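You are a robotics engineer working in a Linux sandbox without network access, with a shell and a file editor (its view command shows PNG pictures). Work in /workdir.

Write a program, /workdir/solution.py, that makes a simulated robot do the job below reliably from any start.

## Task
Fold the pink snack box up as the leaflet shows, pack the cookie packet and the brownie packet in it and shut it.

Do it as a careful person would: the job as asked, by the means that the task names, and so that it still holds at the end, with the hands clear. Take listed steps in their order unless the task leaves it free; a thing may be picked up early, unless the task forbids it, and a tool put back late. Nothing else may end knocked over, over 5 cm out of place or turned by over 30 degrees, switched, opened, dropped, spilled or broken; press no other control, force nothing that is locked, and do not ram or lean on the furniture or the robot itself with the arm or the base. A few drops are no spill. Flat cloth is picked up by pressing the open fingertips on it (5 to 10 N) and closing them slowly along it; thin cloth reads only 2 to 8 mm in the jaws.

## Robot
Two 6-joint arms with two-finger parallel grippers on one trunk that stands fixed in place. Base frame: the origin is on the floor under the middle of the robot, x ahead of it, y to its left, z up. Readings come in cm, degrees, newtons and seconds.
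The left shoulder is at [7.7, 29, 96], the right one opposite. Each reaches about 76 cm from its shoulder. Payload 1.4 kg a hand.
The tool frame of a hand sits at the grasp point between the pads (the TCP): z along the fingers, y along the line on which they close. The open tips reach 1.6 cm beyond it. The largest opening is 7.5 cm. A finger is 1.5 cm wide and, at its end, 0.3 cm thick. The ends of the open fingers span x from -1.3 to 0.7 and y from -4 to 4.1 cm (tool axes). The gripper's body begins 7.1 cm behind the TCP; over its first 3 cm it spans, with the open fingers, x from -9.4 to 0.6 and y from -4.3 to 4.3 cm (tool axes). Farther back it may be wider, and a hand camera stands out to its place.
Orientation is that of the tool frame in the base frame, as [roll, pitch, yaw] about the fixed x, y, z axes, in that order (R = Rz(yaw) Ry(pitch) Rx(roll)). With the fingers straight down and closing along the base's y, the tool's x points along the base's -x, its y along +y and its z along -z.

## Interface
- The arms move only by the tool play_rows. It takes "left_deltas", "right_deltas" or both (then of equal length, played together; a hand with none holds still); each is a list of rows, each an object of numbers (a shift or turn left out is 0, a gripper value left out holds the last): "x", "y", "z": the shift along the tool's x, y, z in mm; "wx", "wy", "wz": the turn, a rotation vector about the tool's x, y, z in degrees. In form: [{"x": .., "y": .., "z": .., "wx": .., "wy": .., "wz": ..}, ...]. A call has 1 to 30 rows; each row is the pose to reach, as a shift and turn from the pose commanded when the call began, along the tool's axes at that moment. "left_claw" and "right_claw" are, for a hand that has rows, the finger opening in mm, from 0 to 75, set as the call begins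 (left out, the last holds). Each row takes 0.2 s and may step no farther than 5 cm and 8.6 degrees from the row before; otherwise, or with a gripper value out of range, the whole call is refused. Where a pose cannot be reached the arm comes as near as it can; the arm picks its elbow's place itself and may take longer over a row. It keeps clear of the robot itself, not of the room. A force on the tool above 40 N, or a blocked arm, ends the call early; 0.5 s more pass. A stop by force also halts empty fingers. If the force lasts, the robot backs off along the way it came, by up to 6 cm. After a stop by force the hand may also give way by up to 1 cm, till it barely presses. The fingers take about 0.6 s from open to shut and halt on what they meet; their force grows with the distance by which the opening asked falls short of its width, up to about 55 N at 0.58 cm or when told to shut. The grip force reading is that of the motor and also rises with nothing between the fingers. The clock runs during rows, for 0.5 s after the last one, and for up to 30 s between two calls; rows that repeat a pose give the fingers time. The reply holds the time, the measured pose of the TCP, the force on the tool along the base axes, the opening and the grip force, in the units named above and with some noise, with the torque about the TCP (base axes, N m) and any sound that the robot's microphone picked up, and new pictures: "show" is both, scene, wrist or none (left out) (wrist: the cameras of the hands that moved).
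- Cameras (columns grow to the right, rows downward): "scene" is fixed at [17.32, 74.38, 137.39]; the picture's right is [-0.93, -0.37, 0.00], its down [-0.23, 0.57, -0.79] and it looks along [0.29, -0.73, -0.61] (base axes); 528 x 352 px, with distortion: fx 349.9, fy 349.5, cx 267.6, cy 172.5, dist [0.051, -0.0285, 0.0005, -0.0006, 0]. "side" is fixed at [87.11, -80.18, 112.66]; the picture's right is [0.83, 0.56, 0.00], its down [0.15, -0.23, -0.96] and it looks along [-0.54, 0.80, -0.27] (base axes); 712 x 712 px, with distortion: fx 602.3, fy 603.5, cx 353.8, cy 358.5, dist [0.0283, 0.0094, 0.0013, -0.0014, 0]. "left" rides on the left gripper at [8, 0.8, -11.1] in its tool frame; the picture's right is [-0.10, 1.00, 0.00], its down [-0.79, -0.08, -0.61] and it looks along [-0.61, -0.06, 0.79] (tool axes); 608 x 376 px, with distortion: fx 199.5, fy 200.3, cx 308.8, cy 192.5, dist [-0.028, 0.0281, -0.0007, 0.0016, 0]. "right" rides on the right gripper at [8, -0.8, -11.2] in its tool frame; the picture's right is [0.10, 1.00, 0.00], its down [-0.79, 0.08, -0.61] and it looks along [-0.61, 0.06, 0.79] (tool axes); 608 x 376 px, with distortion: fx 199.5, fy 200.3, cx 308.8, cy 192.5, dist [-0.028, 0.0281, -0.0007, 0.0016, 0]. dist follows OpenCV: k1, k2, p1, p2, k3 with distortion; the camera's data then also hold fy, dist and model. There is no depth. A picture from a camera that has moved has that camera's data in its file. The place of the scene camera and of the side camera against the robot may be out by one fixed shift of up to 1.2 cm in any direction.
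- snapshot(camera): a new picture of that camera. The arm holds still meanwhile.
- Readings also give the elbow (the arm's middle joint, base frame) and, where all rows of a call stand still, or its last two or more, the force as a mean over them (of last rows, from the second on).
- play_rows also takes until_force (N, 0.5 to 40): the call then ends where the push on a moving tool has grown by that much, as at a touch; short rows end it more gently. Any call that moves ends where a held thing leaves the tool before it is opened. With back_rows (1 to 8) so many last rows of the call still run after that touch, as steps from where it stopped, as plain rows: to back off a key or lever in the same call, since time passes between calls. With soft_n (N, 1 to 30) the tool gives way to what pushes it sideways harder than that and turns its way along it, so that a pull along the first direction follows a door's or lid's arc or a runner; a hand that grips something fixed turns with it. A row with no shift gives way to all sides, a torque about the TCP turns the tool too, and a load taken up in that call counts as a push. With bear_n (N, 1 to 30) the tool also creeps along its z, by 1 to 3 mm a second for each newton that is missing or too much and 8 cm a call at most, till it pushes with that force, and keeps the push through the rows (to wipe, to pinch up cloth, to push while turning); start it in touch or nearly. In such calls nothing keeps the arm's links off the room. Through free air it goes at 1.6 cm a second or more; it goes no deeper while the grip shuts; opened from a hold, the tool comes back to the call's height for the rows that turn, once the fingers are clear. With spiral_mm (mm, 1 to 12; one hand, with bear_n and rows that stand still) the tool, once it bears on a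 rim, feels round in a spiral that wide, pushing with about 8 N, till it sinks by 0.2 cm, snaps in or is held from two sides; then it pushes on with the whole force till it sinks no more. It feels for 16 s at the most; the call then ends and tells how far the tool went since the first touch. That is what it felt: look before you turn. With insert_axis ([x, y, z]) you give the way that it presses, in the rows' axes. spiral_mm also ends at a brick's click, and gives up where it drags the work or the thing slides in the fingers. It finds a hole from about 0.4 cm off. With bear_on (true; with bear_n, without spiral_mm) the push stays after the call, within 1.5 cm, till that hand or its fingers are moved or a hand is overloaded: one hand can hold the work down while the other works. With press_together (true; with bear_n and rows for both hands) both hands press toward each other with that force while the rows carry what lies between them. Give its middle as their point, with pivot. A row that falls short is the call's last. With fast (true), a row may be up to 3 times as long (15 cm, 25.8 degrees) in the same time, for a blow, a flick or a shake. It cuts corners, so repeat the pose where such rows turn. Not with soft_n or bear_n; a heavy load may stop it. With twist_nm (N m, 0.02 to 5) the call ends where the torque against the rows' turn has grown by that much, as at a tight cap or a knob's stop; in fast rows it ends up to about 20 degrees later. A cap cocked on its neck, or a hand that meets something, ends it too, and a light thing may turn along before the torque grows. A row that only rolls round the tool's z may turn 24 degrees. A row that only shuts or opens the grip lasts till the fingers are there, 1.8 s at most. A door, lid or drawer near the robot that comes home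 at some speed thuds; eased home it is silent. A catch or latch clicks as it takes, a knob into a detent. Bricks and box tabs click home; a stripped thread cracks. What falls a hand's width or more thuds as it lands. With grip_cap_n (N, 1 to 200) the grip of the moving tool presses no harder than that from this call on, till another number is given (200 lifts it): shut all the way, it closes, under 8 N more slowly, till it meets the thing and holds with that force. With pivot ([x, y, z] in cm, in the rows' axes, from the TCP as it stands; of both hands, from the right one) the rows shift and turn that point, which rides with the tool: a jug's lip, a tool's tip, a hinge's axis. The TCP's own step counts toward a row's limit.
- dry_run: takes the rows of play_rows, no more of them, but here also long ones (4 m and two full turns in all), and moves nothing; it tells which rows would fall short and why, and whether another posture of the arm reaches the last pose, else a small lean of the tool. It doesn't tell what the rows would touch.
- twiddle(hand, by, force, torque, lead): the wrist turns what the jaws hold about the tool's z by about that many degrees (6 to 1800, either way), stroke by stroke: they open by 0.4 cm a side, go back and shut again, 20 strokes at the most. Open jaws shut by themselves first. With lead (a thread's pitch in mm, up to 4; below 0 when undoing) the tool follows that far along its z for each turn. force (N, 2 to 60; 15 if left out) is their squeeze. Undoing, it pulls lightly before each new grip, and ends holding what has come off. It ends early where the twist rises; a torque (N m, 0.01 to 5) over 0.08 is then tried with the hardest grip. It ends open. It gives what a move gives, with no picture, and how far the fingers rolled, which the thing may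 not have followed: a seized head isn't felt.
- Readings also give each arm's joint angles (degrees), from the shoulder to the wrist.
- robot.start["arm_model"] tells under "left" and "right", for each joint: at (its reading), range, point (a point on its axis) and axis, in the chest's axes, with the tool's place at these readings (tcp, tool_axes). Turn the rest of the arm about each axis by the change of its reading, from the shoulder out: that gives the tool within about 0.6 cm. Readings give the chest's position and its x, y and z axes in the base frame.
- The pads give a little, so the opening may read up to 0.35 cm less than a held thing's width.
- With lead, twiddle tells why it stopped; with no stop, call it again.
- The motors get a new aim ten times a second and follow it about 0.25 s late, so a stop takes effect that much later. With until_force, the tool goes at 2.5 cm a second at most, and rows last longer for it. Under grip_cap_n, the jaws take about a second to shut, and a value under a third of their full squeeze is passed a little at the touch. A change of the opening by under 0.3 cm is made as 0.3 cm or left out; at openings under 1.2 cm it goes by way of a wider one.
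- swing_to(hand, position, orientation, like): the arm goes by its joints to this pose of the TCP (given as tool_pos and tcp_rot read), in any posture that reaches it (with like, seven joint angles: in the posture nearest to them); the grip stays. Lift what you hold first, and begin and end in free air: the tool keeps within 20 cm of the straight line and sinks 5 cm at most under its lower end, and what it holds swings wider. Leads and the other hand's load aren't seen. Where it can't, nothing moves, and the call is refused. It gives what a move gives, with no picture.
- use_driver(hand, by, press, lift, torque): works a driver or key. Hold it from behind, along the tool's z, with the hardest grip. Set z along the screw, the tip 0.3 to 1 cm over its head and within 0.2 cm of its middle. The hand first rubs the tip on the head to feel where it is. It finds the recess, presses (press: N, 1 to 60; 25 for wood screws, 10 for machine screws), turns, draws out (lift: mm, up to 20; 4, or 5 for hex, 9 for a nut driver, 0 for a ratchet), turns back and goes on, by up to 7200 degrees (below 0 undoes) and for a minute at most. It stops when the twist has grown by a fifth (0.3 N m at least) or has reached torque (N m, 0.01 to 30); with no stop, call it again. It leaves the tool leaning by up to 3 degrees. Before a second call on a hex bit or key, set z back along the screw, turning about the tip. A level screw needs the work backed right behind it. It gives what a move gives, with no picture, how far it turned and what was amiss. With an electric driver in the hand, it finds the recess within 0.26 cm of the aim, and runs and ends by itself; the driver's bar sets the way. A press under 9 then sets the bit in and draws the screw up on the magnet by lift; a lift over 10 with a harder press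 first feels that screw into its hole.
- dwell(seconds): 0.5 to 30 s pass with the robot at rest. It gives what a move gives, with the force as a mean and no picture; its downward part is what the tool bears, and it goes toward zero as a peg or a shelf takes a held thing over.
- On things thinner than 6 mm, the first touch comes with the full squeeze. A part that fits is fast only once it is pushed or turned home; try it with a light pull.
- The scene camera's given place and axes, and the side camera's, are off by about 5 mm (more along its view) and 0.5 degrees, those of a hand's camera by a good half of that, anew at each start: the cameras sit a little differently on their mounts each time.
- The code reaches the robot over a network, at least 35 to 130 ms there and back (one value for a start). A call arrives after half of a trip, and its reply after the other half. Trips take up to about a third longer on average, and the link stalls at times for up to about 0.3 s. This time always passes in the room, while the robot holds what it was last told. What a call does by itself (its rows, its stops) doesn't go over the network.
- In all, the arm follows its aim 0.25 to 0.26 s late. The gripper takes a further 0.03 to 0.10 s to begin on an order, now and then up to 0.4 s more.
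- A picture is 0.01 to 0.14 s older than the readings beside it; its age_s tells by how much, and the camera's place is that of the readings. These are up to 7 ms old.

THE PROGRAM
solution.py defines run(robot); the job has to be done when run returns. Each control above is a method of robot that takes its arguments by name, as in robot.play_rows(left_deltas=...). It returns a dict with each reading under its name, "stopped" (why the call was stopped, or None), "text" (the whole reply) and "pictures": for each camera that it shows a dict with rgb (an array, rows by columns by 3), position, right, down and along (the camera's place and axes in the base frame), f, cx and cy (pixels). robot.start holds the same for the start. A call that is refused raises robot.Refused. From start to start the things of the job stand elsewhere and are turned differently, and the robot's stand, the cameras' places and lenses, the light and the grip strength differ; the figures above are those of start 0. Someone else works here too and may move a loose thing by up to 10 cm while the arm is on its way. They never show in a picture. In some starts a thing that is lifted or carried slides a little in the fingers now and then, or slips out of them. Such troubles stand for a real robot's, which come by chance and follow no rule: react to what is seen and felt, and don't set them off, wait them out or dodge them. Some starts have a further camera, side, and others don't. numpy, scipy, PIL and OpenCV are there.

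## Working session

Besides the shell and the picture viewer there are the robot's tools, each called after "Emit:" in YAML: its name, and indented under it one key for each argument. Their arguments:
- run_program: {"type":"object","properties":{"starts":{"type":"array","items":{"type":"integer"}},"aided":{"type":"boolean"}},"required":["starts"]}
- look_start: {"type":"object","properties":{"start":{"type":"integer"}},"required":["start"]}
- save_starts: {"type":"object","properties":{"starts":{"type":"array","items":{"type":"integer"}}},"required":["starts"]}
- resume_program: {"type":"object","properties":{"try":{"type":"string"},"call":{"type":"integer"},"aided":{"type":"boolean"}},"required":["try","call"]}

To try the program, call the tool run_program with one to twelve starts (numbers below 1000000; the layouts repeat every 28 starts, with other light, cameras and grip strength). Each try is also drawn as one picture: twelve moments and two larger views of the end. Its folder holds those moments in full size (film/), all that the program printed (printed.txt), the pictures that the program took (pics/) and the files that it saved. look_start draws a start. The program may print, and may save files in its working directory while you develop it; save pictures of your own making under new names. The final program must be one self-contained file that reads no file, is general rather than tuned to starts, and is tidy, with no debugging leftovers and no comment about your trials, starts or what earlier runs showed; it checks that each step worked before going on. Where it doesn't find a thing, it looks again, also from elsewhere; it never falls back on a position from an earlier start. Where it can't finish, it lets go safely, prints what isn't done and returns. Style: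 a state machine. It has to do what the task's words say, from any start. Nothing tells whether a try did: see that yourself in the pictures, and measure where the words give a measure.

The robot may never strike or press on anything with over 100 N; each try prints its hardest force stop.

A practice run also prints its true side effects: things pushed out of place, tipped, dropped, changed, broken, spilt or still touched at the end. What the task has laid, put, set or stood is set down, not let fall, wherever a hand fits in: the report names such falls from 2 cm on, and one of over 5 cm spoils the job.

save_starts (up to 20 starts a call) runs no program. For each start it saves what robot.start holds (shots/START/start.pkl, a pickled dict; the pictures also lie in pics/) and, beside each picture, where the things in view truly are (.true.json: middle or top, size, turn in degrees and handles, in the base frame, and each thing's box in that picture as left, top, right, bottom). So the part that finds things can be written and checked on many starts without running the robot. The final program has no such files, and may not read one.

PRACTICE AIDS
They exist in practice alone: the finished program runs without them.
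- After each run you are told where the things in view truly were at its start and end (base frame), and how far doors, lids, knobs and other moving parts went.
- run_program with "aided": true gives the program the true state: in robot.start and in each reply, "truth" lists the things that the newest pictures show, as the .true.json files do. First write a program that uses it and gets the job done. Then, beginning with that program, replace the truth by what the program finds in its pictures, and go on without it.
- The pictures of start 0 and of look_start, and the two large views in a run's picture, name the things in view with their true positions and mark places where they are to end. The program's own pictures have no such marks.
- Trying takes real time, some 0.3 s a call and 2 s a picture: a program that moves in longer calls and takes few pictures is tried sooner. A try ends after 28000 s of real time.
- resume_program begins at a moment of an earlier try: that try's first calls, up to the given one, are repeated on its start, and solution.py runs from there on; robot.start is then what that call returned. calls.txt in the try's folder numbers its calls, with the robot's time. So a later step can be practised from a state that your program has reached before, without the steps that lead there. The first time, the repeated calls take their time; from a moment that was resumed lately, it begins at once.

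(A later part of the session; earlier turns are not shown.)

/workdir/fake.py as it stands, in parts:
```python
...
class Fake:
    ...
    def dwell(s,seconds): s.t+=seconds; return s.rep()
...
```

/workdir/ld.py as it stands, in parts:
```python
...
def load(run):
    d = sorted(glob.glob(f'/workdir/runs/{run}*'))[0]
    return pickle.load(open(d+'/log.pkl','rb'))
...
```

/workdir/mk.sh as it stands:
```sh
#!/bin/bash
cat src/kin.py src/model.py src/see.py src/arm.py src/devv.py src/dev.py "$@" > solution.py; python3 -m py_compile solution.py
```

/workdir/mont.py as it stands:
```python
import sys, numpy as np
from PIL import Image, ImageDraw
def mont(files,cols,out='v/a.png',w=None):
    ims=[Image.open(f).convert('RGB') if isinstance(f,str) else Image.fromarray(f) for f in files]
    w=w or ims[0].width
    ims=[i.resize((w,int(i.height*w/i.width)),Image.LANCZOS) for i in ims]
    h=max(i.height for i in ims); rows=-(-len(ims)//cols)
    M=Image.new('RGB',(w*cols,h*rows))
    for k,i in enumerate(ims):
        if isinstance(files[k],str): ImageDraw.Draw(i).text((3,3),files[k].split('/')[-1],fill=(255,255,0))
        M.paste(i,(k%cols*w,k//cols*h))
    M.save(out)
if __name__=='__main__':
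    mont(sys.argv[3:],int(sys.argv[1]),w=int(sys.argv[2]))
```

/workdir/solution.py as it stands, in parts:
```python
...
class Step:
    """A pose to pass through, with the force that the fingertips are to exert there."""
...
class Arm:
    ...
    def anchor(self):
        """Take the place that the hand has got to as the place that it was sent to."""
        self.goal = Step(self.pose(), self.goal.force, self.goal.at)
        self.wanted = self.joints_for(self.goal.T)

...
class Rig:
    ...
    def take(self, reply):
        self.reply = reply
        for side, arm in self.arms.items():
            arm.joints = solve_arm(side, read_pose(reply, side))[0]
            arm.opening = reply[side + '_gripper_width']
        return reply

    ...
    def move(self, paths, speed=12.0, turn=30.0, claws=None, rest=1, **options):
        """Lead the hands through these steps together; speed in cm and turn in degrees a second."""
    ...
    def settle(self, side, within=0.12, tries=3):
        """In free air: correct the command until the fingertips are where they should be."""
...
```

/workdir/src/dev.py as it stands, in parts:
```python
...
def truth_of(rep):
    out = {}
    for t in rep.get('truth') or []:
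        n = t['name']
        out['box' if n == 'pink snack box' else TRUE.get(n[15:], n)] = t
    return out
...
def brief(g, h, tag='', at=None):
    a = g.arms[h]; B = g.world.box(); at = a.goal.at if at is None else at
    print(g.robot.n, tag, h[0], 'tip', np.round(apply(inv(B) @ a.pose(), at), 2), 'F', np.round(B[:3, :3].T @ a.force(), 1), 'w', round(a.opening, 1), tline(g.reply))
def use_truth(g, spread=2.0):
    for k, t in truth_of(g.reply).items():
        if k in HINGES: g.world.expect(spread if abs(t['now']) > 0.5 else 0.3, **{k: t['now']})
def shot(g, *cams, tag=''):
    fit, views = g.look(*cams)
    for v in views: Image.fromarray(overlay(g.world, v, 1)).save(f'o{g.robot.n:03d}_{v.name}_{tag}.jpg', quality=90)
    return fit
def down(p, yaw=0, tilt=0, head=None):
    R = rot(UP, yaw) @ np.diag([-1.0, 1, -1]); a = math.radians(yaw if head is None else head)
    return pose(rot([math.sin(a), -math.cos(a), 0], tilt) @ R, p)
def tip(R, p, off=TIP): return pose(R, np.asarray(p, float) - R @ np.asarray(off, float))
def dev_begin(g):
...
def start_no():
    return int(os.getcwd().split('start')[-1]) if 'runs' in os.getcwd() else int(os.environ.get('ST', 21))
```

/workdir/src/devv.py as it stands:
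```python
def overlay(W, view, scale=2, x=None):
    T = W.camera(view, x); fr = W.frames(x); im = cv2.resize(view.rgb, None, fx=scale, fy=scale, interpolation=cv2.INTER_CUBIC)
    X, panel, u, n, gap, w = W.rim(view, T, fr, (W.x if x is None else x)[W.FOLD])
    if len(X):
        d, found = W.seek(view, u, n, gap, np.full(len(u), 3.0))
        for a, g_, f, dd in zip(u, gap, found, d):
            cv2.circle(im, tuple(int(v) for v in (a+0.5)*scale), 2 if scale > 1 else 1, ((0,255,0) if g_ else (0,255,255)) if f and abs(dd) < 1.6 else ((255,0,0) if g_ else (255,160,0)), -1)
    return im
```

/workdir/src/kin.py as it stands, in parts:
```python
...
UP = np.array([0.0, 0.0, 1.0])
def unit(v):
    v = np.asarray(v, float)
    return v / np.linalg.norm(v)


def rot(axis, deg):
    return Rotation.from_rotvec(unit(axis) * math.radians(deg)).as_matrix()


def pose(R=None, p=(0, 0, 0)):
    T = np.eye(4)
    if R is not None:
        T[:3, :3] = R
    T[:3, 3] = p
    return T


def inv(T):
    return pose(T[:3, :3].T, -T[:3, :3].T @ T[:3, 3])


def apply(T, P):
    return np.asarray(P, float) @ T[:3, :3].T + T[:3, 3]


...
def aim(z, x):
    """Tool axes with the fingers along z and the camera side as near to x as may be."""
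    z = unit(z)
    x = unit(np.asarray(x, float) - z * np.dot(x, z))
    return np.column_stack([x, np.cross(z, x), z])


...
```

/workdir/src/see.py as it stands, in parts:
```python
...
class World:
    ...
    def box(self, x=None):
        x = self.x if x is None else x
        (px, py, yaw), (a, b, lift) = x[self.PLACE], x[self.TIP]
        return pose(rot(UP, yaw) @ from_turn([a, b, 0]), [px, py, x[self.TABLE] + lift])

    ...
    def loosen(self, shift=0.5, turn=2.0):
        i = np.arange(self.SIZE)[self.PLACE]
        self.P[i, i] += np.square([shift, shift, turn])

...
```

```bash
cd /workdir
cat >> src/dev.py <<'EOF'
cs = lambda a: math.cos(math.radians(a)); sn = lambda a: math.sin(math.radians(a))
def dev_resume(g, run):
    """after resume_program: take the estimate and the commands from the earlier try's log"""
    log = pickle.load(open('/workdir/runs/' + run + '/log.pkl', 'rb')) if os.path.exists('/workdir/runs') else None
    return log
EOF
cat > e8.py <<'EOF'
def exp(g):
    dev_begin(g); Wd = g.world; var = start_no()//28
    W = lambda *p: apply(Wd.box(), p)
    D = lambda *v: Wd.box()[:3,:3] @ np.array(v, float)
    ang = lambda n: truth_of(g.reply).get(n, {'now': -99})['now'] if not os.environ.get('ST') else 45
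    def touch(h, R, p, o, f):
        g.move({h: Step(tip(R, p-(0,0,0.25), o), at=o)}, speed=2, rest=2); brief(g,h,'touch')
        g.arms[h].anchor(); p = apply(g.arms[h].pose(), o)
        if f: g.move({h: Step(tip(R, p, o), (0,0,-f), o)}, speed=2); brief(g,h,'press')
        return p
    g.move({'left': down((34,28,90))}, speed=20)
    Rr = aim(D(-0.3,0.2,-0.93), D(0.3,-1,0)); o=(0.3,0,1.6)
    hp = (5,-3.5)
    g.move({'right': Step(tip(Rr, W(*hp,1.5), o), at=o)}, claws={'right':0}, speed=20); g.settle('right')
    p = touch('right', Rr, W(*hp,0.26), o, 15)
    Wd.loosen(0.2,0.5)
    wd=7.5; lean = math.radians(5)
    name, C, n, L, f = 'ear_fL', np.array([-8.5,-8.4,0]), np.array([1.,0,0]), 5.7, 3.2
    Rl = aim(D(*(n*math.sin(lean)-UP*math.cos(lean))), D(0,-1,0))
    sgn = 1 if Rl[2,1] < 0 else -1
    off = (0, sgn*wd/2, 1.6)
    S = lambda y,z,fy=0,fz=0: Step(tip(Rl, W(*(C+n*y+UP*z)), off), D(*(n*fy+UP*fz)), off)
    g.move({'left': S(-L-0.4,5)}, claws={'left':wd}, speed=15)
    g.move({'left': S(-L-0.4,2)}, speed=6); shot(g,'left')
    g.move({'left': S(-L-0.35,0.8)}, speed=3); g.settle('left')
    q = apply(inv(Wd.box()), touch('left', Rl, W(*(C-n*(L+0.35))), off, 0)); z0 = q[2]
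    g.move({'left': [S(-L,z0,2,-1), S(-L,z0,f,0)]}, speed=2, rest=2); brief(g,'left',f'push {f}')
    g.move({'left': [S(-L*cs(a), z0+L*sn(a), f*cs(a)+min(0.9,a/14)*sn(a), -f*sn(a)+min(0.9,a/14)*cs(a)) for a in range(3,52,4)]}, speed=2); brief(g,'left','lift')
    g.move({'left': [S(-L*cs(50), L*sn(50)), S(-L*cs(50)-1.5, L*sn(50)), S(-L-0.8, 3.5), S(-L-0.6, 0.8)]}, speed=5); brief(g,'left','let go')
    g.move({'left': [S(-L*cs(a), max(0.6, L*sn(a)-1.6)) for a in range(20,91,10)]}, speed=5); brief(g,'left','90')
    # pinch
    tilt = lambda t: aim(D(0,sn(t),-cs(t)), D(0,-1,0.001))
    grip = W(-8.5,-9.0,3.2)
    g.move({'left': Step(tip(tilt(40), grip, (0,sgn*1.0,0)), at=(0,sgn*1.0,0))}, claws={'left':2}, speed=4); brief(g,'left','pre')
    g.move({'left': Step(pose(tilt(40), grip), at=(0,0,0))}, claws={'left':0}, speed=4, rest=6, grip_cap_n=(200,15,15)[var]); brief(g,'left','pinch')
    use_truth(g); shot(g,'left')
    def turn(a, k, f=0):
        M = pose(rot(D(-1,0,0), a)); pv = W(0,-6.15,0.13); P = pv + M[:3,:3] @ (grip-pv)
        return Step(pose(tilt(40-k*a), P), f*unit(np.cross(D(-1,0,0), P-pv)), (0,0,0))
    k = (1,0.55,0.3)[var]
    for a in (5,10,15,20,30,40,50) + ((65,80,90) if var else ()):
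        g.move({'left': turn(a,k)}, speed=2, rest=2); brief(g,'left',f'turn {a}')
    use_truth(g); shot(g,'left','scene')
    if var == 2:
        for t in (10,20,30,30): g.take(g.robot.dwell(seconds=t))
    g.move({'left': g.arms['left'].goal}, claws={'left':3}, rest=4, grip_cap_n=200); brief(g,'left','open')
    g.move({'left': pose(None,(0,0,7))@g.arms['left'].goal.T}, speed=6); brief(g,'left','up')
    use_truth(g); shot(g,'left')
    # force on the wall
    C = np.array([-4,-6.15,0.13]); n = np.array([0,1.,0]); off=(0,0,1.6)
    def arc(a):
        l = np.interp(a, (20, 60, 90), (30, 25, 15)); R = aim(D(*(n*sn(l)-UP*cs(l))), D(-1,0,0)); r = 4.3
        return Step(tip(R, W(*(C+n*(-r*cs(a)-0.35*sn(a))+UP*max(0.3, r*sn(a)-0.35*cs(a)))), off))
    T = arc(10).T
    g.move({'left': [pose(None,D(0,-2,9))@T, pose(None,D(0,-2,0))@T]}, claws={'left':0}, speed=10); brief(g,'left','front')
    for a in (20,35,50,65,80,90):
        g.move({'left': [arc(b) for b in range(max(10,a-15),a+1,5)]}, speed=3, rest=2); brief(g,'left',a)
    for a in (80,65,50,35):
        g.move({'left': arc(a)}, speed=3, rest=2); brief(g,'left',a)
    for t in ((5,15,30,60) if var == 0 else (1,1,1) if var == 1 else ()):
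        g.move({'left': [arc(b) for b in range(40,91,10)]}, speed=5)
        for _ in range(math.ceil(t/30)): g.take(g.robot.dwell(seconds=min(t,30)))
        brief(g,'left',f'held {t}')
        g.move({'left': [arc(b) for b in range(80,30,-10)]}, speed=5); brief(g,'left','back')
    g.take(g.robot.dwell(seconds=20)); brief(g,'left','rest')
    use_truth(g); shot(g,'left','scene')
EOF
./mk.sh e8.py; for s in 21 49 77; do ST=$s python3 fake.py 21 | tail -12; done
```

```text
call 33 arms gap 7.5 table 6.4 shelf 1.0
call 34 arms gap 7.1 table 6.7 shelf 1.8
call 45 arms gap 2.5 table 5.5 shelf 0.0
call 46 arms gap 3.1 table 5.5 shelf 0.5
call 50 arms gap 0.8 table 6.7 shelf 7.1
call 51 arms gap 0.1 table 6.7 shelf 7.1
call 52 arms gap 0.4 table 6.7 shelf 7.1
call 56 arms gap 0.1 table 6.7 shelf 4.5
call 59 arms gap 0.1 table 6.7 shelf 5.2
call 62 arms gap 0.1 table 6.7 shelf 5.2
call 65 arms gap 0.1 table 6.7 shelf 5.2
time 248.30000000000004 calls 71
call 33 arms gap 7.6 table 5.8 shelf 0.9
call 34 arms gap 7.4 table 6.7 shelf 1.4
call 35 arms gap 7.2 table 6.7 shelf 1.9
call 48 arms gap 1.8 table 5.5 shelf 0.0
call 49 arms gap 3.1 table 5.5 shelf 0.5
call 53 arms gap 0.8 table 6.7 shelf 7.1
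call 54 arms gap 0.1 table 6.7 shelf 7.1
call 55 arms gap 0.4 table 6.7 shelf 7.1
call 59 arms gap 0.1 table 6.7 shelf 4.5
call 62 arms gap 0.1 table 6.7 shelf 5.2
call 65 arms gap 0.1 table 6.7 shelf 5.2
time 142.70000000000005 calls 70
cal [0. 0. 0. 0. 0. 0. 0. 0. 0. 0. 0. 0.] [ 76.   37.5   7.9 -97. ]
call 30 arms gap 3.6 table 5.0 shelf 0.3
call 31 arms gap 7.4 table 5.0 shelf 0.3
call 33 arms gap 7.7 table 5.6 shelf 0.8
call 34 arms gap 7.6 table 6.1 shelf 1.2
call 35 arms gap 7.5 table 6.7 shelf 1.6
call 52 arms gap 3.1 table 5.5 shelf 0.0
call 53 arms gap 3.1 table 5.5 shelf 0.5
call 57 arms gap 0.8 table 6.7 shelf 7.1
call 58 arms gap 0.1 table 6.7 shelf 7.1
call 59 arms gap 0.4 table 6.7 shelf 7.1
time 219.70000000000007 calls 65
```

```bash
cd /workdir && sed -i 's/hp = (5,-3.5)/hp = (7,-2.5)/; s/C = np.array(\[-4,-6.15,0.13\])/C = np.array([-6,-6.15,0.13])/; s/var = start_no()\/\/28/var = start_no()\/\/28/' e8.py && ./mk.sh e8.py; for s in 25 53 81; do ST=$s python3 fake.py 25 | tail -5; done; python3 mont.py 2 712 shots/21/pics/000_side.png shots/25/pics/000_side.png
```

```text
cal [0. 0. 0. 0. 0. 0. 0. 0. 0. 0. 0. 0.] [  76.    45.2    7.1 -106. ]
time 248.5 calls 71
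cal [0. 0. 0. 0. 0. 0. 0. 0. 0. 0. 0. 0.] [  76.    45.2    7.1 -106. ]
time 142.9 calls 70
cal [0. 0. 0. 0. 0. 0. 0. 0. 0. 0. 0. 0.] [  76.    45.2    7.1 -106. ]
time 219.90000000000003 calls 65
```

View /workdir/v/a.png

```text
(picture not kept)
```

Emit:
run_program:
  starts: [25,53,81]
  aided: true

```text
start 25: the program ran to its end; ended at 250 s after 75 calls; force stops 0; side effects: snack box is still touched; picture: runs/011_start25/film.png
truly, at the start (base frame, cm): pink snack box middle [45.2, 7.1, 76.1], turned -106.0 degrees; cookie packet middle [60.1, -20.4, 77.6], turned -130.0 degrees; pink snack box inside top [45.6, 7.0, 76.3], turned -106.0 degrees; brownie packet middle [54.5, -27.2, 77.6], turned -130.0 degrees; pink snack box front wall middle [36.8, 9.5, 76.1], turned to 0.0 degrees (shut 90.0, open 0.0); pink snack box right front ear middle [33.8, -1.3, 76.1], turned to -0.0 degrees (shut 90.0, open 0.0); pink snack box left front ear middle [39.9, 20.3, 76.1], turned to -0.0 degrees (shut 90.0, open 0.0); pink snack box right outer wall middle [42.1, -3.9, 76.1], turned to 0.0 degrees (shut 90.0, open 0.0); pink snack box right wall top middle [41.2, -6.8, 76.1], turned to 0.0 degrees (shut 90.0, open 0.0); pink snack box left outer wall middle [48.3, 18.2, 76.1], turned to 0.0 degrees (shut 90.0, open 0.0); pink snack box right inner wall middle [40.4, -9.6, 76.1], turned to 0.0 degrees (shut 90.0, open 0.0); pink snack box left wall top middle [49.2, 21.1, 76.1], turned to 0.0 degrees (shut 90.0, open 0.0); pink snack box back wall middle [53.7, 4.7, 76.1], turned to -0.0 degrees (shut 90.0, open 0.0); pink snack box left inner wall middle [50.0, 23.9, 76.1], turned to 0.0 degrees (shut 90.0, open 0.0); pink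 snack box right back ear middle [50.5, -6.0, 76.1], turned to 0.0 degrees (shut 90.0, open 0.0); pink snack box left back ear middle [56.6, 15.5, 76.1], turned to 0.0 degrees (shut 90.0, open 0.0)
truly, at the end (base frame, cm): pink snack box middle [45.8, 6.4, 76.1], turned -111.0 degrees; cookie packet middle [60.1, -20.4, 77.6], turned -130.0 degrees; pink snack box inside top [46.2, 6.3, 76.3], turned -111.0 degrees; brownie packet middle [54.5, -27.2, 77.6], turned -130.0 degrees; pink snack box right outer wall middle [41.8, -4.4, 76.2], turned to 0.6 degrees (shut 90.0, open 0.0); pink snack box left front ear middle [42.2, 18.3, 79.3], turned to 59.2 degrees (shut 90.0, open 0.0); pink snack box front wall middle [37.8, 9.4, 77.2], turned to 22.7 degrees (shut 90.0, open 0.0); pink snack box right front ear middle [33.9, -1.1, 77.1], turned to 0.0 degrees (shut 90.0, open 0.0); pink snack box right wall top middle [40.7, -7.2, 76.2], turned to -0.0 degrees (shut 90.0, open 0.0); pink snack box right inner wall middle [39.7, -9.9, 76.2], turned to -0.0 degrees (shut 90.0, open 0.0); pink snack box right back ear middle [50.0, -7.1, 76.2], turned to 0.6 degrees (shut 90.0, open 0.0); pink snack box back wall middle [54.1, 3.3, 76.2], turned to -0.0 degrees (shut 90.0, open 0.0); pink snack box left outer wall middle [49.8, 17.2, 76.2], turned to 0.0 degrees (shut 90.0, open 0.0); pink snack box left wall top middle [50.9, 20.0, 76.2], turned to -0.0 degrees (shut 90.0, open 0.0); pink snack box left inner wall middle [51.9, 22.7, 76.2], turned to -0.0 degrees (shut 90.0, open 0.0); pink snack box right lid wing middle [58.9, -8.8, 76.2], turned to 0.5 degrees (shut 90.0, open 0.0)
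truly, parts that move: pink snack box front wall turns from 90 (shut) to 0 (open) degrees: 0 at the start, 0 to 50.1 on the way, 22.7 at the end; pink snack box right front ear turns from 90 (shut) to 0 (open) degrees: -0 at the start, -0 to -0 on the way, 0 at the end; pink snack box left front ear turns from 90 (shut) to 0 (open) degrees: -0 at the start, -0 to 90.5 on the way, 59.2 at the end; pink snack box right outer wall turns from 90 (shut) to 0 (open) degrees: 0 at the start, 0 to 0.8 on the way, 0.6 at the end; pink snack box right wall top turns from 90 (shut) to 0 (open) degrees: 0 at the start, 0 to 0 on the way, -0 at the end; pink snack box left outer wall turns from 90 (shut) to 0 (open) degrees: 0 at the start, 0 to 0 on the way, 0 at the end; pink snack box right inner wall turns from 90 (shut) to 0 (open) degrees: 0 at the start, 0 to 0 on the way, -0 at the end; pink snack box left wall top turns from 90 (shut) to 0 (open) degrees: 0 at the start, 0 to 0 on the way, -0 at the end

start 53: the program ran to its end; ended at 139 s after 73 calls; force stops 0; side effects: snack box is still touched; picture: runs/011_start53/film.png
truly, at the start (base frame, cm): pink snack box middle [45.2, 7.1, 76.1], turned -106.0 degrees; cookie packet middle [60.1, -20.4, 77.6], turned -130.0 degrees; pink snack box inside top [45.6, 7.0, 76.3], turned -106.0 degrees; brownie packet middle [54.5, -27.2, 77.6], turned -130.0 degrees; pink snack box left front ear middle [39.9, 20.3, 76.1], turned to -0.0 degrees (shut 90.0, open 0.0); pink snack box left inner wall middle [50.0, 23.9, 76.1], turned to 0.0 degrees (shut 90.0, open 0.0); pink snack box left wall top middle [49.2, 21.1, 76.1], turned to 0.0 degrees (shut 90.0, open 0.0); pink snack box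 left outer wall middle [48.3, 18.2, 76.1], turned to 0.0 degrees (shut 90.0, open 0.0); pink snack box front wall middle [36.8, 9.5, 76.1], turned to 0.0 degrees (shut 90.0, open 0.0)
truly, at the end (base frame, cm): pink snack box middle [45.6, 6.9, 76.1], turned -109.0 degrees; cookie packet middle [60.1, -20.4, 77.6], turned -130.0 degrees; pink snack box inside top [46.0, 6.8, 76.3], turned -109.0 degrees; brownie packet middle [54.5, -27.2, 77.6], turned -130.0 degrees; pink snack box right outer wall middle [41.9, -4.0, 76.2], turned to 0.3 degrees (shut 90.0, open 0.0); pink snack box left front ear middle [41.8, 18.7, 79.3], turned to 58.2 degrees (shut 90.0, open 0.0); pink snack box right front ear middle [34.0, -1.0, 77.3], turned to 0.1 degrees (shut 90.0, open 0.0); pink snack box front wall middle [37.6, 9.6, 77.3], turned to 26.0 degrees (shut 90.0, open 0.0); pink snack box right wall top middle [41.0, -6.8, 76.2], turned to -0.0 degrees (shut 90.0, open 0.0); pink snack box right inner wall middle [40.0, -9.6, 76.2], turned to -0.0 degrees (shut 90.0, open 0.0); pink snack box right back ear middle [50.2, -6.5, 76.2], turned to 0.3 degrees (shut 90.0, open 0.0); pink snack box back wall middle [54.0, 4.1, 76.2], turned to -0.0 degrees (shut 90.0, open 0.0); pink snack box left outer wall middle [49.3, 17.8, 76.2], turned to -0.0 degrees (shut 90.0, open 0.0); pink snack box left wall top middle [50.3, 20.6, 76.2], turned to -0.0 degrees (shut 90.0, open 0.0); pink snack box left inner wall middle [51.2, 23.4, 76.2], turned to -0.0 degrees (shut 90.0, open 0.0); pink snack box right lid wing middle [59.2, -7.9, 76.2], turned to 0.2 degrees (shut 90.0, open 0.0)
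truly, parts that move: pink snack box left front ear turns from 90 (shut) to 0 (open) degrees: -0 at the start, -0 to 90.3 on the way, 58.2 at the end; pink snack box left inner wall turns from 90 (shut) to 0 (open) degrees: 0 at the start, 0 to 0 on the way, -0 at the end; pink snack box left wall top turns from 90 (shut) to 0 (open) degrees: 0 at the start, 0 to 0 on the way, -0 at the end; pink snack box left outer wall turns from 90 (shut) to 0 (open) degrees: 0 at the start, 0 to 0 on the way, -0 at the end; pink snack box front wall turns from 90 (shut) to 0 (open) degrees: 0 at the start, 0 to 54.7 on the way, 26 at the end; pink snack box left back ear turns from 90 (shut) to 0 (open) degrees: 0 at the start, 0 to 0 on the way, -0 at the end; pink snack box back wall turns from 90 (shut) to 0 (open) degrees: -0 at the start, -0 to -0 on the way, -0 at the end; pink snack box right outer wall turns from 90 (shut) to 0 (open) degrees: 0 at the start, 0 to 0.4 on the way, 0.3 at the end

start 81: the program ran to its end; ended at 216 s after 71 calls; force stops 0; side effects: snack box is still touched; picture: runs/011_start81/film.png
truly, at the start (base frame, cm): pink snack box middle [45.2, 7.1, 76.1], turned -106.0 degrees; cookie packet middle [60.1, -20.4, 77.6], turned -130.0 degrees; pink snack box inside top [45.6, 7.0, 76.3], turned -106.0 degrees; brownie packet middle [54.5, -27.2, 77.6], turned -130.0 degrees; pink snack box left front ear middle [39.9, 20.3, 76.1], turned to -0.0 degrees (shut 90.0, open 0.0); pink snack box left inner wall middle [50.0, 23.9, 76.1], turned to 0.0 degrees (shut 90.0, open 0.0); pink snack box left wall top middle [49.2, 21.1, 76.1], turned to 0.0 degrees (shut 90.0, open 0.0); pink snack box left outer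 wall middle [48.3, 18.2, 76.1], turned to 0.0 degrees (shut 90.0, open 0.0); pink snack box front wall middle [36.8, 9.5, 76.1], turned to 0.0 degrees (shut 90.0, open 0.0)
truly, at the end (base frame, cm): pink snack box middle [45.2, 7.1, 76.1], turned -106.0 degrees; cookie packet middle [60.1, -20.4, 77.6], turned -130.0 degrees; pink snack box inside top [45.6, 7.0, 76.3], turned -106.0 degrees; brownie packet middle [54.5, -27.2, 77.6], turned -130.0 degrees; pink snack box right outer wall middle [42.1, -3.9, 76.2], turned to 0.0 degrees (shut 90.0, open 0.0); pink snack box left front ear middle [39.9, 20.3, 76.2], turned to -0.0 degrees (shut 90.0, open 0.0); pink snack box front wall middle [36.8, 9.5, 76.2], turned to 0.0 degrees (shut 90.0, open 0.0); pink snack box right front ear middle [33.8, -1.3, 76.2], turned to 0.0 degrees (shut 90.0, open 0.0); pink snack box right wall top middle [41.2, -6.8, 76.2], turned to -0.0 degrees (shut 90.0, open 0.0); pink snack box right inner wall middle [40.4, -9.6, 76.2], turned to -0.0 degrees (shut 90.0, open 0.0); pink snack box right back ear middle [50.5, -6.0, 76.1], turned to 0.0 degrees (shut 90.0, open 0.0); pink snack box left outer wall middle [48.3, 18.2, 76.2], turned to -0.0 degrees (shut 90.0, open 0.0); pink snack box back wall middle [53.7, 4.7, 76.2], turned to 0.0 degrees (shut 90.0, open 0.0); pink snack box left wall top middle [49.2, 21.1, 76.2], turned to -0.0 degrees (shut 90.0, open 0.0); pink snack box left inner wall middle [50.0, 23.9, 76.2], turned to -0.0 degrees (shut 90.0, open 0.0); pink snack box right lid wing middle [59.5, -6.9, 76.1], turned to 0.0 degrees (shut 90.0, open 0.0)
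truly, parts that move: pink snack box left front ear turns from 90 (shut) to 0 (open) degrees: -0 at the start, -0 to -0 on the way, -0 at the end; pink snack box left inner wall turns from 90 (shut) to 0 (open) degrees: 0 at the start, 0 to 0 on the way, -0 at the end; pink snack box left wall top turns from 90 (shut) to 0 (open) degrees: 0 at the start, 0 to 0 on the way, -0 at the end; pink snack box left outer wall turns from 90 (shut) to 0 (open) degrees: 0 at the start, 0 to 0 on the way, -0 at the end; pink snack box front wall turns from 90 (shut) to 0 (open) degrees: 0 at the start, 0 to 0 on the way, 0 at the end; pink snack box left back ear turns from 90 (shut) to 0 (open) degrees: 0 at the start, 0 to 0 on the way, -0 at the end; pink snack box back wall turns from 90 (shut) to 0 (open) degrees: -0 at the start, -0 to -0 on the way, 0 at the end; pink snack box right outer wall turns from 90 (shut) to 0 (open) degrees: 0 at the start, 0 to 0 on the way, 0 at the end
```

```bash
cd /workdir && for d in $(ls -d runs/* | tail -3); do echo $d; cat $d/out.txt; done
```

```text
runs/011_start25
cal [-1.98 -1.29  1.35 -2.88  3.3   0.62  0.14  0.55 -0.35  0.41 -1.41 -4.08] [  76.05   45.5     6.88 -106.15]
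21 touch r tip [ 7.24 -2.56  0.23] F [-0.9  0.1 -1.5] w 0.0 [45.2,7.1 -106] 
22 press r tip [ 7.53 -2.64 -0.03] F [  0.5  -0.2 -14.1] w 0.0 [45.2,7.1 -106] 
29 touch l tip [-14.63  -8.37   0.1 ] F [-0.  -0.2 -1.5] w 7.5 [45.2,7.1 -106] 
30 push 3.2 l tip [-14.    -8.48   0.14] F [ 2.9 -0.  -0.2] w 7.5 [45.2,7.1 -106] 
31 lift l tip [-11.98  -8.44   4.57] F [ 2.5  0.1 -2.2] w 7.5 [45.2,7.1 -106] ear_fL=50
32 let go l tip [-14.72  -8.24   0.84] F [ 0.1 -0.1 -0.2] w 7.5 [45.2,7.1 -106] ear_fL=21
33 90 l tip [-8.82 -8.45  4.4 ] F [ 0.8 -0.2 -1.1] w 7.5 [45.2,7.1 -106] ear_fL=86
34 pre l tip [-8.76 -9.48  2.84] F [0.4 0.6 0.5] w 2.0 [45.2,7.1 -106] front=1 ear_fL=88
35 pinch l tip [-8.57 -9.23  2.94] F [-0.  -0.4  1.5] w 0.2 [45.2,7.1 -106] ear_fL=90
37 turn 5 l tip [-8.38 -9.03  3.42] F [ 0.1 -0.6  1.7] w 0.2 [45.2,7.1 -106] front=5 ear_fL=90
38 turn 10 l tip [-8.43 -8.73  3.62] F [ 0.  -0.7  1.9] w 0.2 [45.2,7.1 -106] front=10 ear_fL=90
39 turn 15 l tip [-8.46 -8.38  3.8 ] F [ 0.2 -0.2  1.5] w 0.2 [45.2,7.1 -106] front=15 ear_fL=90
40 turn 20 l tip [-8.47 -8.03  3.98] F [0.4 0.2 1. ] w 0.2 [45.2,7.1 -106] front=21 ear_fL=90
41 turn 30 l tip [-8.47 -7.33  4.26] F [0.4 0.1 1. ] w 0.2 [45.2,7.1 -106] front=30 ear_fL=90
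42 turn 40 l tip [-8.47 -6.6   4.47] F [0.4 0.1 0.6] w 0.2 [45.2,7.1 -106] front=40 ear_fL=90
43 turn 50 l tip [-8.44 -5.84  4.59] F [ 0.4  0.5 -0.2] w 0.2 [45.2,7.1 -106] front=50 ear_fL=90
46 open l tip [-8.33 -5.53  4.34] F [0.2 0.5 0.3] w 3.0 [45.2,7.1 -106] front=24 ear_fL=76
47 up l tip [-8.33 -5.6  10.04] F [ 0.2 -0.4 -0.7] w 3.0 [45.2,7.1 -106] front=23 ear_fL=60
49 front l tip [ -5.99 -12.79   0.39] F [-0.2  0.7 -0.9] w 0.0 [45.2,7.1 -106] front=23 ear_fL=60
50 20 l tip [ -5.98 -10.66   0.73] F [ 0.3 -1.4  4.1] w 0.0 [45.2,7.1 -106] front=26 ear_fL=60
51 35 l tip [ -5.96 -10.59   1.76] F [-0.1  0.1  1.5] w 0.0 [45.2,7.1 -106] front=33 ear_fL=60
52 50 l tip [ -5.93 -10.46   2.32] F [-0.5  0.6  2. ] w 0.0 [45.2,7.1 -106] front=36 ear_fL=60
53 65 l tip [ -5.97 -10.1    2.74] F [-0.4  1.4  1.8] w 0.0 [45.3,7.0 -106] front=42 ear_fL=60
54 80 l tip [-6.16 -9.34  3.13] F [0.1 1.4 2.3] w 0.0 [45.6,6.7 -109 t1 z76.2] front=46 ear_bR=1 outerR=1 ear_fL=60
55 90 l tip [-6.27 -8.84  3.2 ] F [0.3 1.5 2.8] w 0.0 [45.9,6.5 -111 t1 z76.2] front=46 ear_bR=1 outerR=1 wingR=1 ear_fL=60
56 80 l tip [-5.97 -7.37  4.43] F [-0.1  0.6 -1.4] w 0.0 [45.9,6.5 -111] front=23 ear_bR=1 outerR=1 ear_fL=59
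57 65 l tip [-6.06 -8.18  4.03] F [-0.2  0.7 -1. ] w 0.0 [45.9,6.5 -111] front=23 ear_bR=1 outerR=1 ear_fL=59
58 50 l tip [-6.02 -9.2   3.13] F [-0.   0.2  0.3] w 0.0 [45.9,6.5 -111] front=23 ear_bR=1 outerR=1 wingR=1 ear_fL=59
59 35 l tip [ -6.08 -10.     2.23] F [ 0.1  0.7 -0.4] w 0.0 [45.9,6.5 -111] front=23 ear_bR=1 outerR=1 wingR=1 ear_fL=59
61 held 5 l tip [-6.01 -6.31  4.56] F [-0.2  0.1 -0.4] w 0.0 [45.9,6.5 -111] front=23 ear_bR=1 outerR=1 ear_fL=59
62 back l tip [-5.92 -9.63  2.61] F [-0.3  0.4 -0.1] w 0.0 [45.9,6.5 -111] front=23 ear_bR=1 outerR=1 wingR=1 ear_fL=59
64 held 15 l tip [-5.91 -6.57  4.39] F [-0.1 -0.1  0.2] w 0.0 [45.9,6.5 -111] front=23 ear_bR=1 outerR=1 ear_fL=59
65 back l tip [-6.01 -9.88  2.48] F [-0.2  0.3  0.2] w 0.0 [45.9,6.5 -111] front=23 ear_bR=1 outerR=1 wingR=1 ear_fL=59
67 held 30 l tip [-5.98 -6.43  4.46] F [-0.2 -0.1  0. ] w 0.0 [45.8,6.4 -111] front=23 ear_bR=1 outerR=1 ear_fL=59
68 back l tip [-5.97 -9.87  2.54] F [-0.3  1.1 -0.9] w 0.0 [45.8,6.4 -111] front=23 ear_bR=1 outerR=1 ear_fL=59
71 held 60 l tip [-5.77 -6.34  4.51] F [-0.3  0.2 -0.5] w 0.0 [45.8,6.4 -111] front=23 ear_bR=1 outerR=1 ear_fL=59
72 back l tip [-5.9  -9.81  2.61] F [-0.2  1.3 -1.6] w 0.0 [45.8,6.4 -111] front=23 ear_bR=1 outerR=1 ear_fL=59
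73 rest l tip [-5.84 -9.82  2.66] F [-0.3  1.3 -2. ] w 0.0 [45.8,6.4 -111] front=23 ear_bR=1 outerR=1 ear_fL=59
runs/011_start53
cal [-1.81  0.27  0.67 -4.08  3.26  1.37  0.1   0.63 -0.55  0.57 -1.34 -4.05] [  76.07   45.46    6.93 -106.26]
22 touch r tip [ 6.96 -2.67  0.22] F [-0.3  0.4 -1.1] w 0.0 [45.2,7.1 -106] 
23 press r tip [ 7.19 -2.74 -0.07] F [  0.3  -0.1 -14.1] w 0.0 [45.2,7.1 -106] 
28 touch l tip [-14.6   -8.39  -0.41] F [ 0.2 -0.1  1. ] w 7.5 [45.2,7.1 -106] 
29 push 3.2 l tip [-14.05  -8.55  -0.52] F [2.9 0.1 0.5] w 7.5 [45.2,7.1 -106] 
30 lift l tip [-12.05  -8.46   3.96] F [ 2.4  0.1 -1.8] w 7.5 [45.2,7.1 -106] ear_fL=51
31 let go l tip [-14.68  -8.54   0.69] F [-0.1  0.1  0.5] w 7.5 [45.2,7.1 -106] ear_fL=21
32 90 l tip [-8.74 -8.58  4.14] F [ 0.6 -0.1  0.2] w 7.5 [45.2,7.1 -106] ear_fL=88
33 pre l tip [-8.7  -9.66  2.72] F [0.4 0.5 0.9] w 2.0 [45.2,7.1 -106] front=1 ear_fL=89
34 pinch l tip [-8.62 -9.41  2.86] F [ 0.2 -0.7  1.6] w 0.2 [45.2,7.1 -106] front=1 ear_fL=90
36 turn 5 l tip [-8.52 -9.15  3.4 ] F [-0.1 -0.4  1.3] w 0.2 [45.2,7.1 -106] front=4 ear_fL=89
37 turn 10 l tip [-8.48 -8.96  3.57] F [ 0.2 -0.3  1.3] w 0.2 [45.2,7.1 -106] front=7 ear_fL=90
38 turn 15 l tip [-8.48 -8.78  3.63] F [ 0.2 -0.7  2.3] w 0.2 [45.2,7.1 -106] front=9 ear_fL=90
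39 turn 20 l tip [-8.53 -8.56  3.76] F [0.2 0.  1.7] w 0.2 [45.2,7.1 -106] front=12 ear_fL=90
40 turn 30 l tip [-8.54 -8.12  3.95] F [0.2 0.6 1.3] w 0.2 [45.2,7.1 -106] front=19 ear_fL=90
41 turn 40 l tip [-8.55 -7.63  4.06] F [0.1 1.4 0.7] w 0.2 [45.2,7.1 -106] front=25 ear_fL=90
42 turn 50 l tip [-8.58 -7.12  4.21] F [ 0.3  1.9 -0.1] w 0.2 [45.2,7.1 -106] front=31 ear_fL=90
43 turn 65 l tip [-8.59 -6.35  4.32] F [ 0.2  2.5 -1.2] w 0.2 [45.2,7.1 -106] front=40 ear_fL=90
44 turn 80 l tip [-8.56 -5.57  4.32] F [ 0.3  2.8 -2.3] w 0.2 [45.2,7.1 -106] front=49 ear_fL=90
45 turn 90 l tip [-8.58 -5.06  4.26] F [ 0.2  2.7 -2.9] w 0.2 [45.2,7.1 -106] front=55 ear_fL=90
48 open l tip [-8.37 -3.31  3.05] F [ 0.   0.6 -0.4] w 3.0 [45.2,7.1 -106] front=27 ear_fL=58
49 up l tip [-8.2  -2.08  8.36] F [-0.  -0.5 -1.2] w 3.0 [45.2,7.1 -106] front=27 ear_fL=58
51 front l tip [ -6.23 -13.11   0.22] F [-0.1  0.4 -0.1] w 0.0 [45.2,7.1 -106] front=27 ear_fL=58
52 20 l tip [ -5.95 -10.44   1.05] F [ 0.  -0.   1.1] w 0.0 [45.2,7.1 -106] front=27 ear_fL=58
53 35 l tip [ -6.01 -10.4    1.84] F [-0.2  0.   1.7] w 0.0 [45.2,7.1 -106] front=31 ear_fL=58
54 50 l tip [ -6.04 -10.23   2.5 ] F [-0.2  0.5  1.5] w 0.0 [45.2,7.1 -106] front=36 ear_fL=58
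55 65 l tip [-6.05 -9.95  2.89] F [-0.5  1.4  1.3] w 0.0 [45.3,7.1 -106] front=41 ear_fL=58
56 80 l tip [-6.21 -9.4   3.19] F [-0.2  1.8  1.7] w 0.0 [45.4,7.0 -107] front=45 ear_fL=58
57 90 l tip [-6.36 -8.96  3.3 ] F [-0.   2.1  1.8] w 0.0 [45.6,6.9 -109] front=47 ear_fL=58
58 80 l tip [-6.09 -7.4   4.19] F [-0.1 -0.3  0.7] w 0.0 [45.6,6.9 -109] front=26 ear_fL=58
59 65 l tip [-6.11 -8.51  3.59] F [ 0.3 -0.8  1.9] w 0.0 [45.6,6.9 -109] front=26 ear_fL=58
60 50 l tip [-6.09 -9.5   2.88] F [ 0.1 -0.5  1.7] w 0.0 [45.6,6.9 -109] front=26 ear_fL=58
61 35 l tip [ -6.15 -10.11   2.17] F [ 0.1 -0.4  0.7] w 0.0 [45.6,6.9 -109] front=26 ear_fL=58
63 held 1 l tip [-5.81 -6.47  4.44] F [-0.1  0.1 -0.3] w 0.0 [45.6,6.9 -109] front=26 ear_fL=58
64 back l tip [ -5.91 -10.06   2.34] F [-0.1  0.5  0.2] w 0.0 [45.6,6.9 -109] front=26 ear_fL=58
66 held 1 l tip [-5.94 -6.59  4.38] F [-0.2  0.   0.1] w 0.0 [45.6,6.9 -109] front=26 ear_fL=58
67 back l tip [ -6.08 -10.15   2.31] F [-0.   0.2  0.5] w 0.0 [45.6,6.9 -109] front=26 ear_fL=58
69 held 1 l tip [-5.97 -6.73  4.31] F [-0.3  0.2  0.3] w 0.0 [45.6,6.9 -109] front=26 ear_fL=58
70 back l tip [ -6.02 -10.01   2.37] F [0.2 0.  0.6] w 0.0 [45.6,6.9 -109] front=26 ear_fL=58
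71 rest l tip [ -6.06 -10.13   2.36] F [ 0.1 -0.5  0.8] w 0.0 [45.6,6.9 -109] front=26 ear_fL=58
runs/011_start81
cal [-1.84  0.58  0.31 -3.9   3.43  1.45  0.15  0.63 -0.56  0.64 -1.27 -3.93] [  76.06   45.41    6.92 -106.11]
22 touch r tip [ 6.8  -2.43  0.29] F [-0.4  0.1 -0.9] w 0.0 [45.2,7.1 -106] 
23 press r tip [ 7.12 -2.62 -0.1 ] F [ -0.    0.  -14.1] w 0.0 [45.2,7.1 -106] 
31 touch l tip [-14.62  -8.26  -0.08] F [ 0.  -0.3 -0.6] w 7.4 [45.2,7.1 -106] 
32 push 3.2 l tip [-12.63  -8.62  -0.12] F [ 0.4 -0.  -0.2] w 7.4 [45.2,7.1 -106] 
33 lift l tip [-10.6   -8.66   3.75] F [-0.1 -0.1  1. ] w 7.4 [45.2,7.1 -106] 
34 let go l tip [-14.47  -8.43   0.93] F [-0.7 -0.2 -0.5] w 7.4 [45.2,7.1 -106] 
35 90 l tip [-8.17 -8.49  4.02] F [-0.9 -0.1  0.5] w 7.4 [45.2,7.1 -106] 
36 pre l tip [-8.5  -9.53  2.8 ] F [-0.2 -0.1  1.2] w 2.0 [45.2,7.1 -106] 
37 pinch l tip [-8.54 -9.26  2.99] F [-0.  -0.3  0.8] w 0.0 [45.2,7.1 -106] 
39 turn 5 l tip [-8.34 -8.91  3.65] F [ 0.  -0.8  1. ] w 0.0 [45.2,7.1 -106] 
40 turn 10 l tip [-8.39 -8.49  4.03] F [-0.   0.1 -0.6] w 0.0 [45.2,7.1 -106] 
41 turn 15 l tip [-8.36 -8.    4.29] F [-0.  -0.3 -0.3] w 0.0 [45.2,7.1 -106] 
42 turn 20 l tip [-8.35 -7.73  4.41] F [ 0.  -0.5 -0. ] w 0.0 [45.2,7.1 -106] 
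43 turn 30 l tip [-8.43 -7.03  4.65] F [-0.1 -0.5 -0.3] w 0.0 [45.2,7.1 -106] 
44 turn 40 l tip [-8.35 -6.28  4.68] F [-0.1 -0.5  0. ] w 0.0 [45.2,7.1 -106] 
45 turn 50 l tip [-8.33 -5.59  4.56] F [ 0.1 -0.4  0.2] w 0.0 [45.2,7.1 -106] 
46 turn 65 l tip [-8.35 -4.41  4.21] F [-0.1 -0.2  0.2] w 0.0 [45.2,7.1 -106] 
47 turn 80 l tip [-8.32 -3.41  3.64] F [-0.2 -0.2  0.1] w 0.0 [45.2,7.1 -106] 
48 turn 90 l tip [-8.31 -2.83  3.16] F [ 0.1 -0.1 -0.2] w 0.0 [45.2,7.1 -106] 
55 open l tip [-8.45 -2.55  3.03] F [ 0.1 -0.3  0.1] w 3.0 [45.2,7.1 -106] 
56 up l tip [-8.48 -2.52  8.4 ] F [ 0.  -0.2  0.3] w 3.0 [45.2,7.1 -106] 
58 front l tip [ -6.   -12.71   0.44] F [-0.3  1.2 -1.4] w 0.0 [45.2,7.1 -106] 
59 20 l tip [ -5.84 -10.17   1.21] F [ 0.2 -1.4  1.9] w 0.0 [45.2,7.1 -106] 
60 35 l tip [-6.01 -9.87  2.26] F [ 0.2 -0.8  1.1] w 0.0 [45.2,7.1 -106] 
61 50 l tip [-5.9  -9.23  3.14] F [-0.1 -0.5  0.6] w 0.0 [45.2,7.1 -106] 
62 65 l tip [-5.87 -8.2   4.04] F [-0.3 -0.1 -0.7] w 0.0 [45.2,7.1 -106] 
63 80 l tip [-5.95 -7.21  4.44] F [-0.3  0.1 -0.7] w 0.0 [45.2,7.1 -106] 
64 90 l tip [-5.94 -6.58  4.46] F [-0.1  0.  -0.3] w 0.0 [45.2,7.1 -106] 
65 80 l tip [-6.   -7.34  4.21] F [ 0.  -0.1  0.3] w 0.0 [45.2,7.1 -106] 
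66 65 l tip [-6.07 -8.5   3.74] F [-0.1  0.3  0.2] w 0.0 [45.2,7.1 -106] 
67 50 l tip [-6.09 -9.41  3.03] F [0.1 0.3 0.3] w 0.0 [45.2,7.1 -106] 
68 35 l tip [ -6.06 -10.04   2.32] F [-0.1  0.8 -1.3] w 0.0 [45.2,7.1 -106] 
69 rest l tip [ -6.04 -10.18   2.19] F [ 0.   0.6 -0.7] w 0.0 [45.2,7.1 -106] 
```

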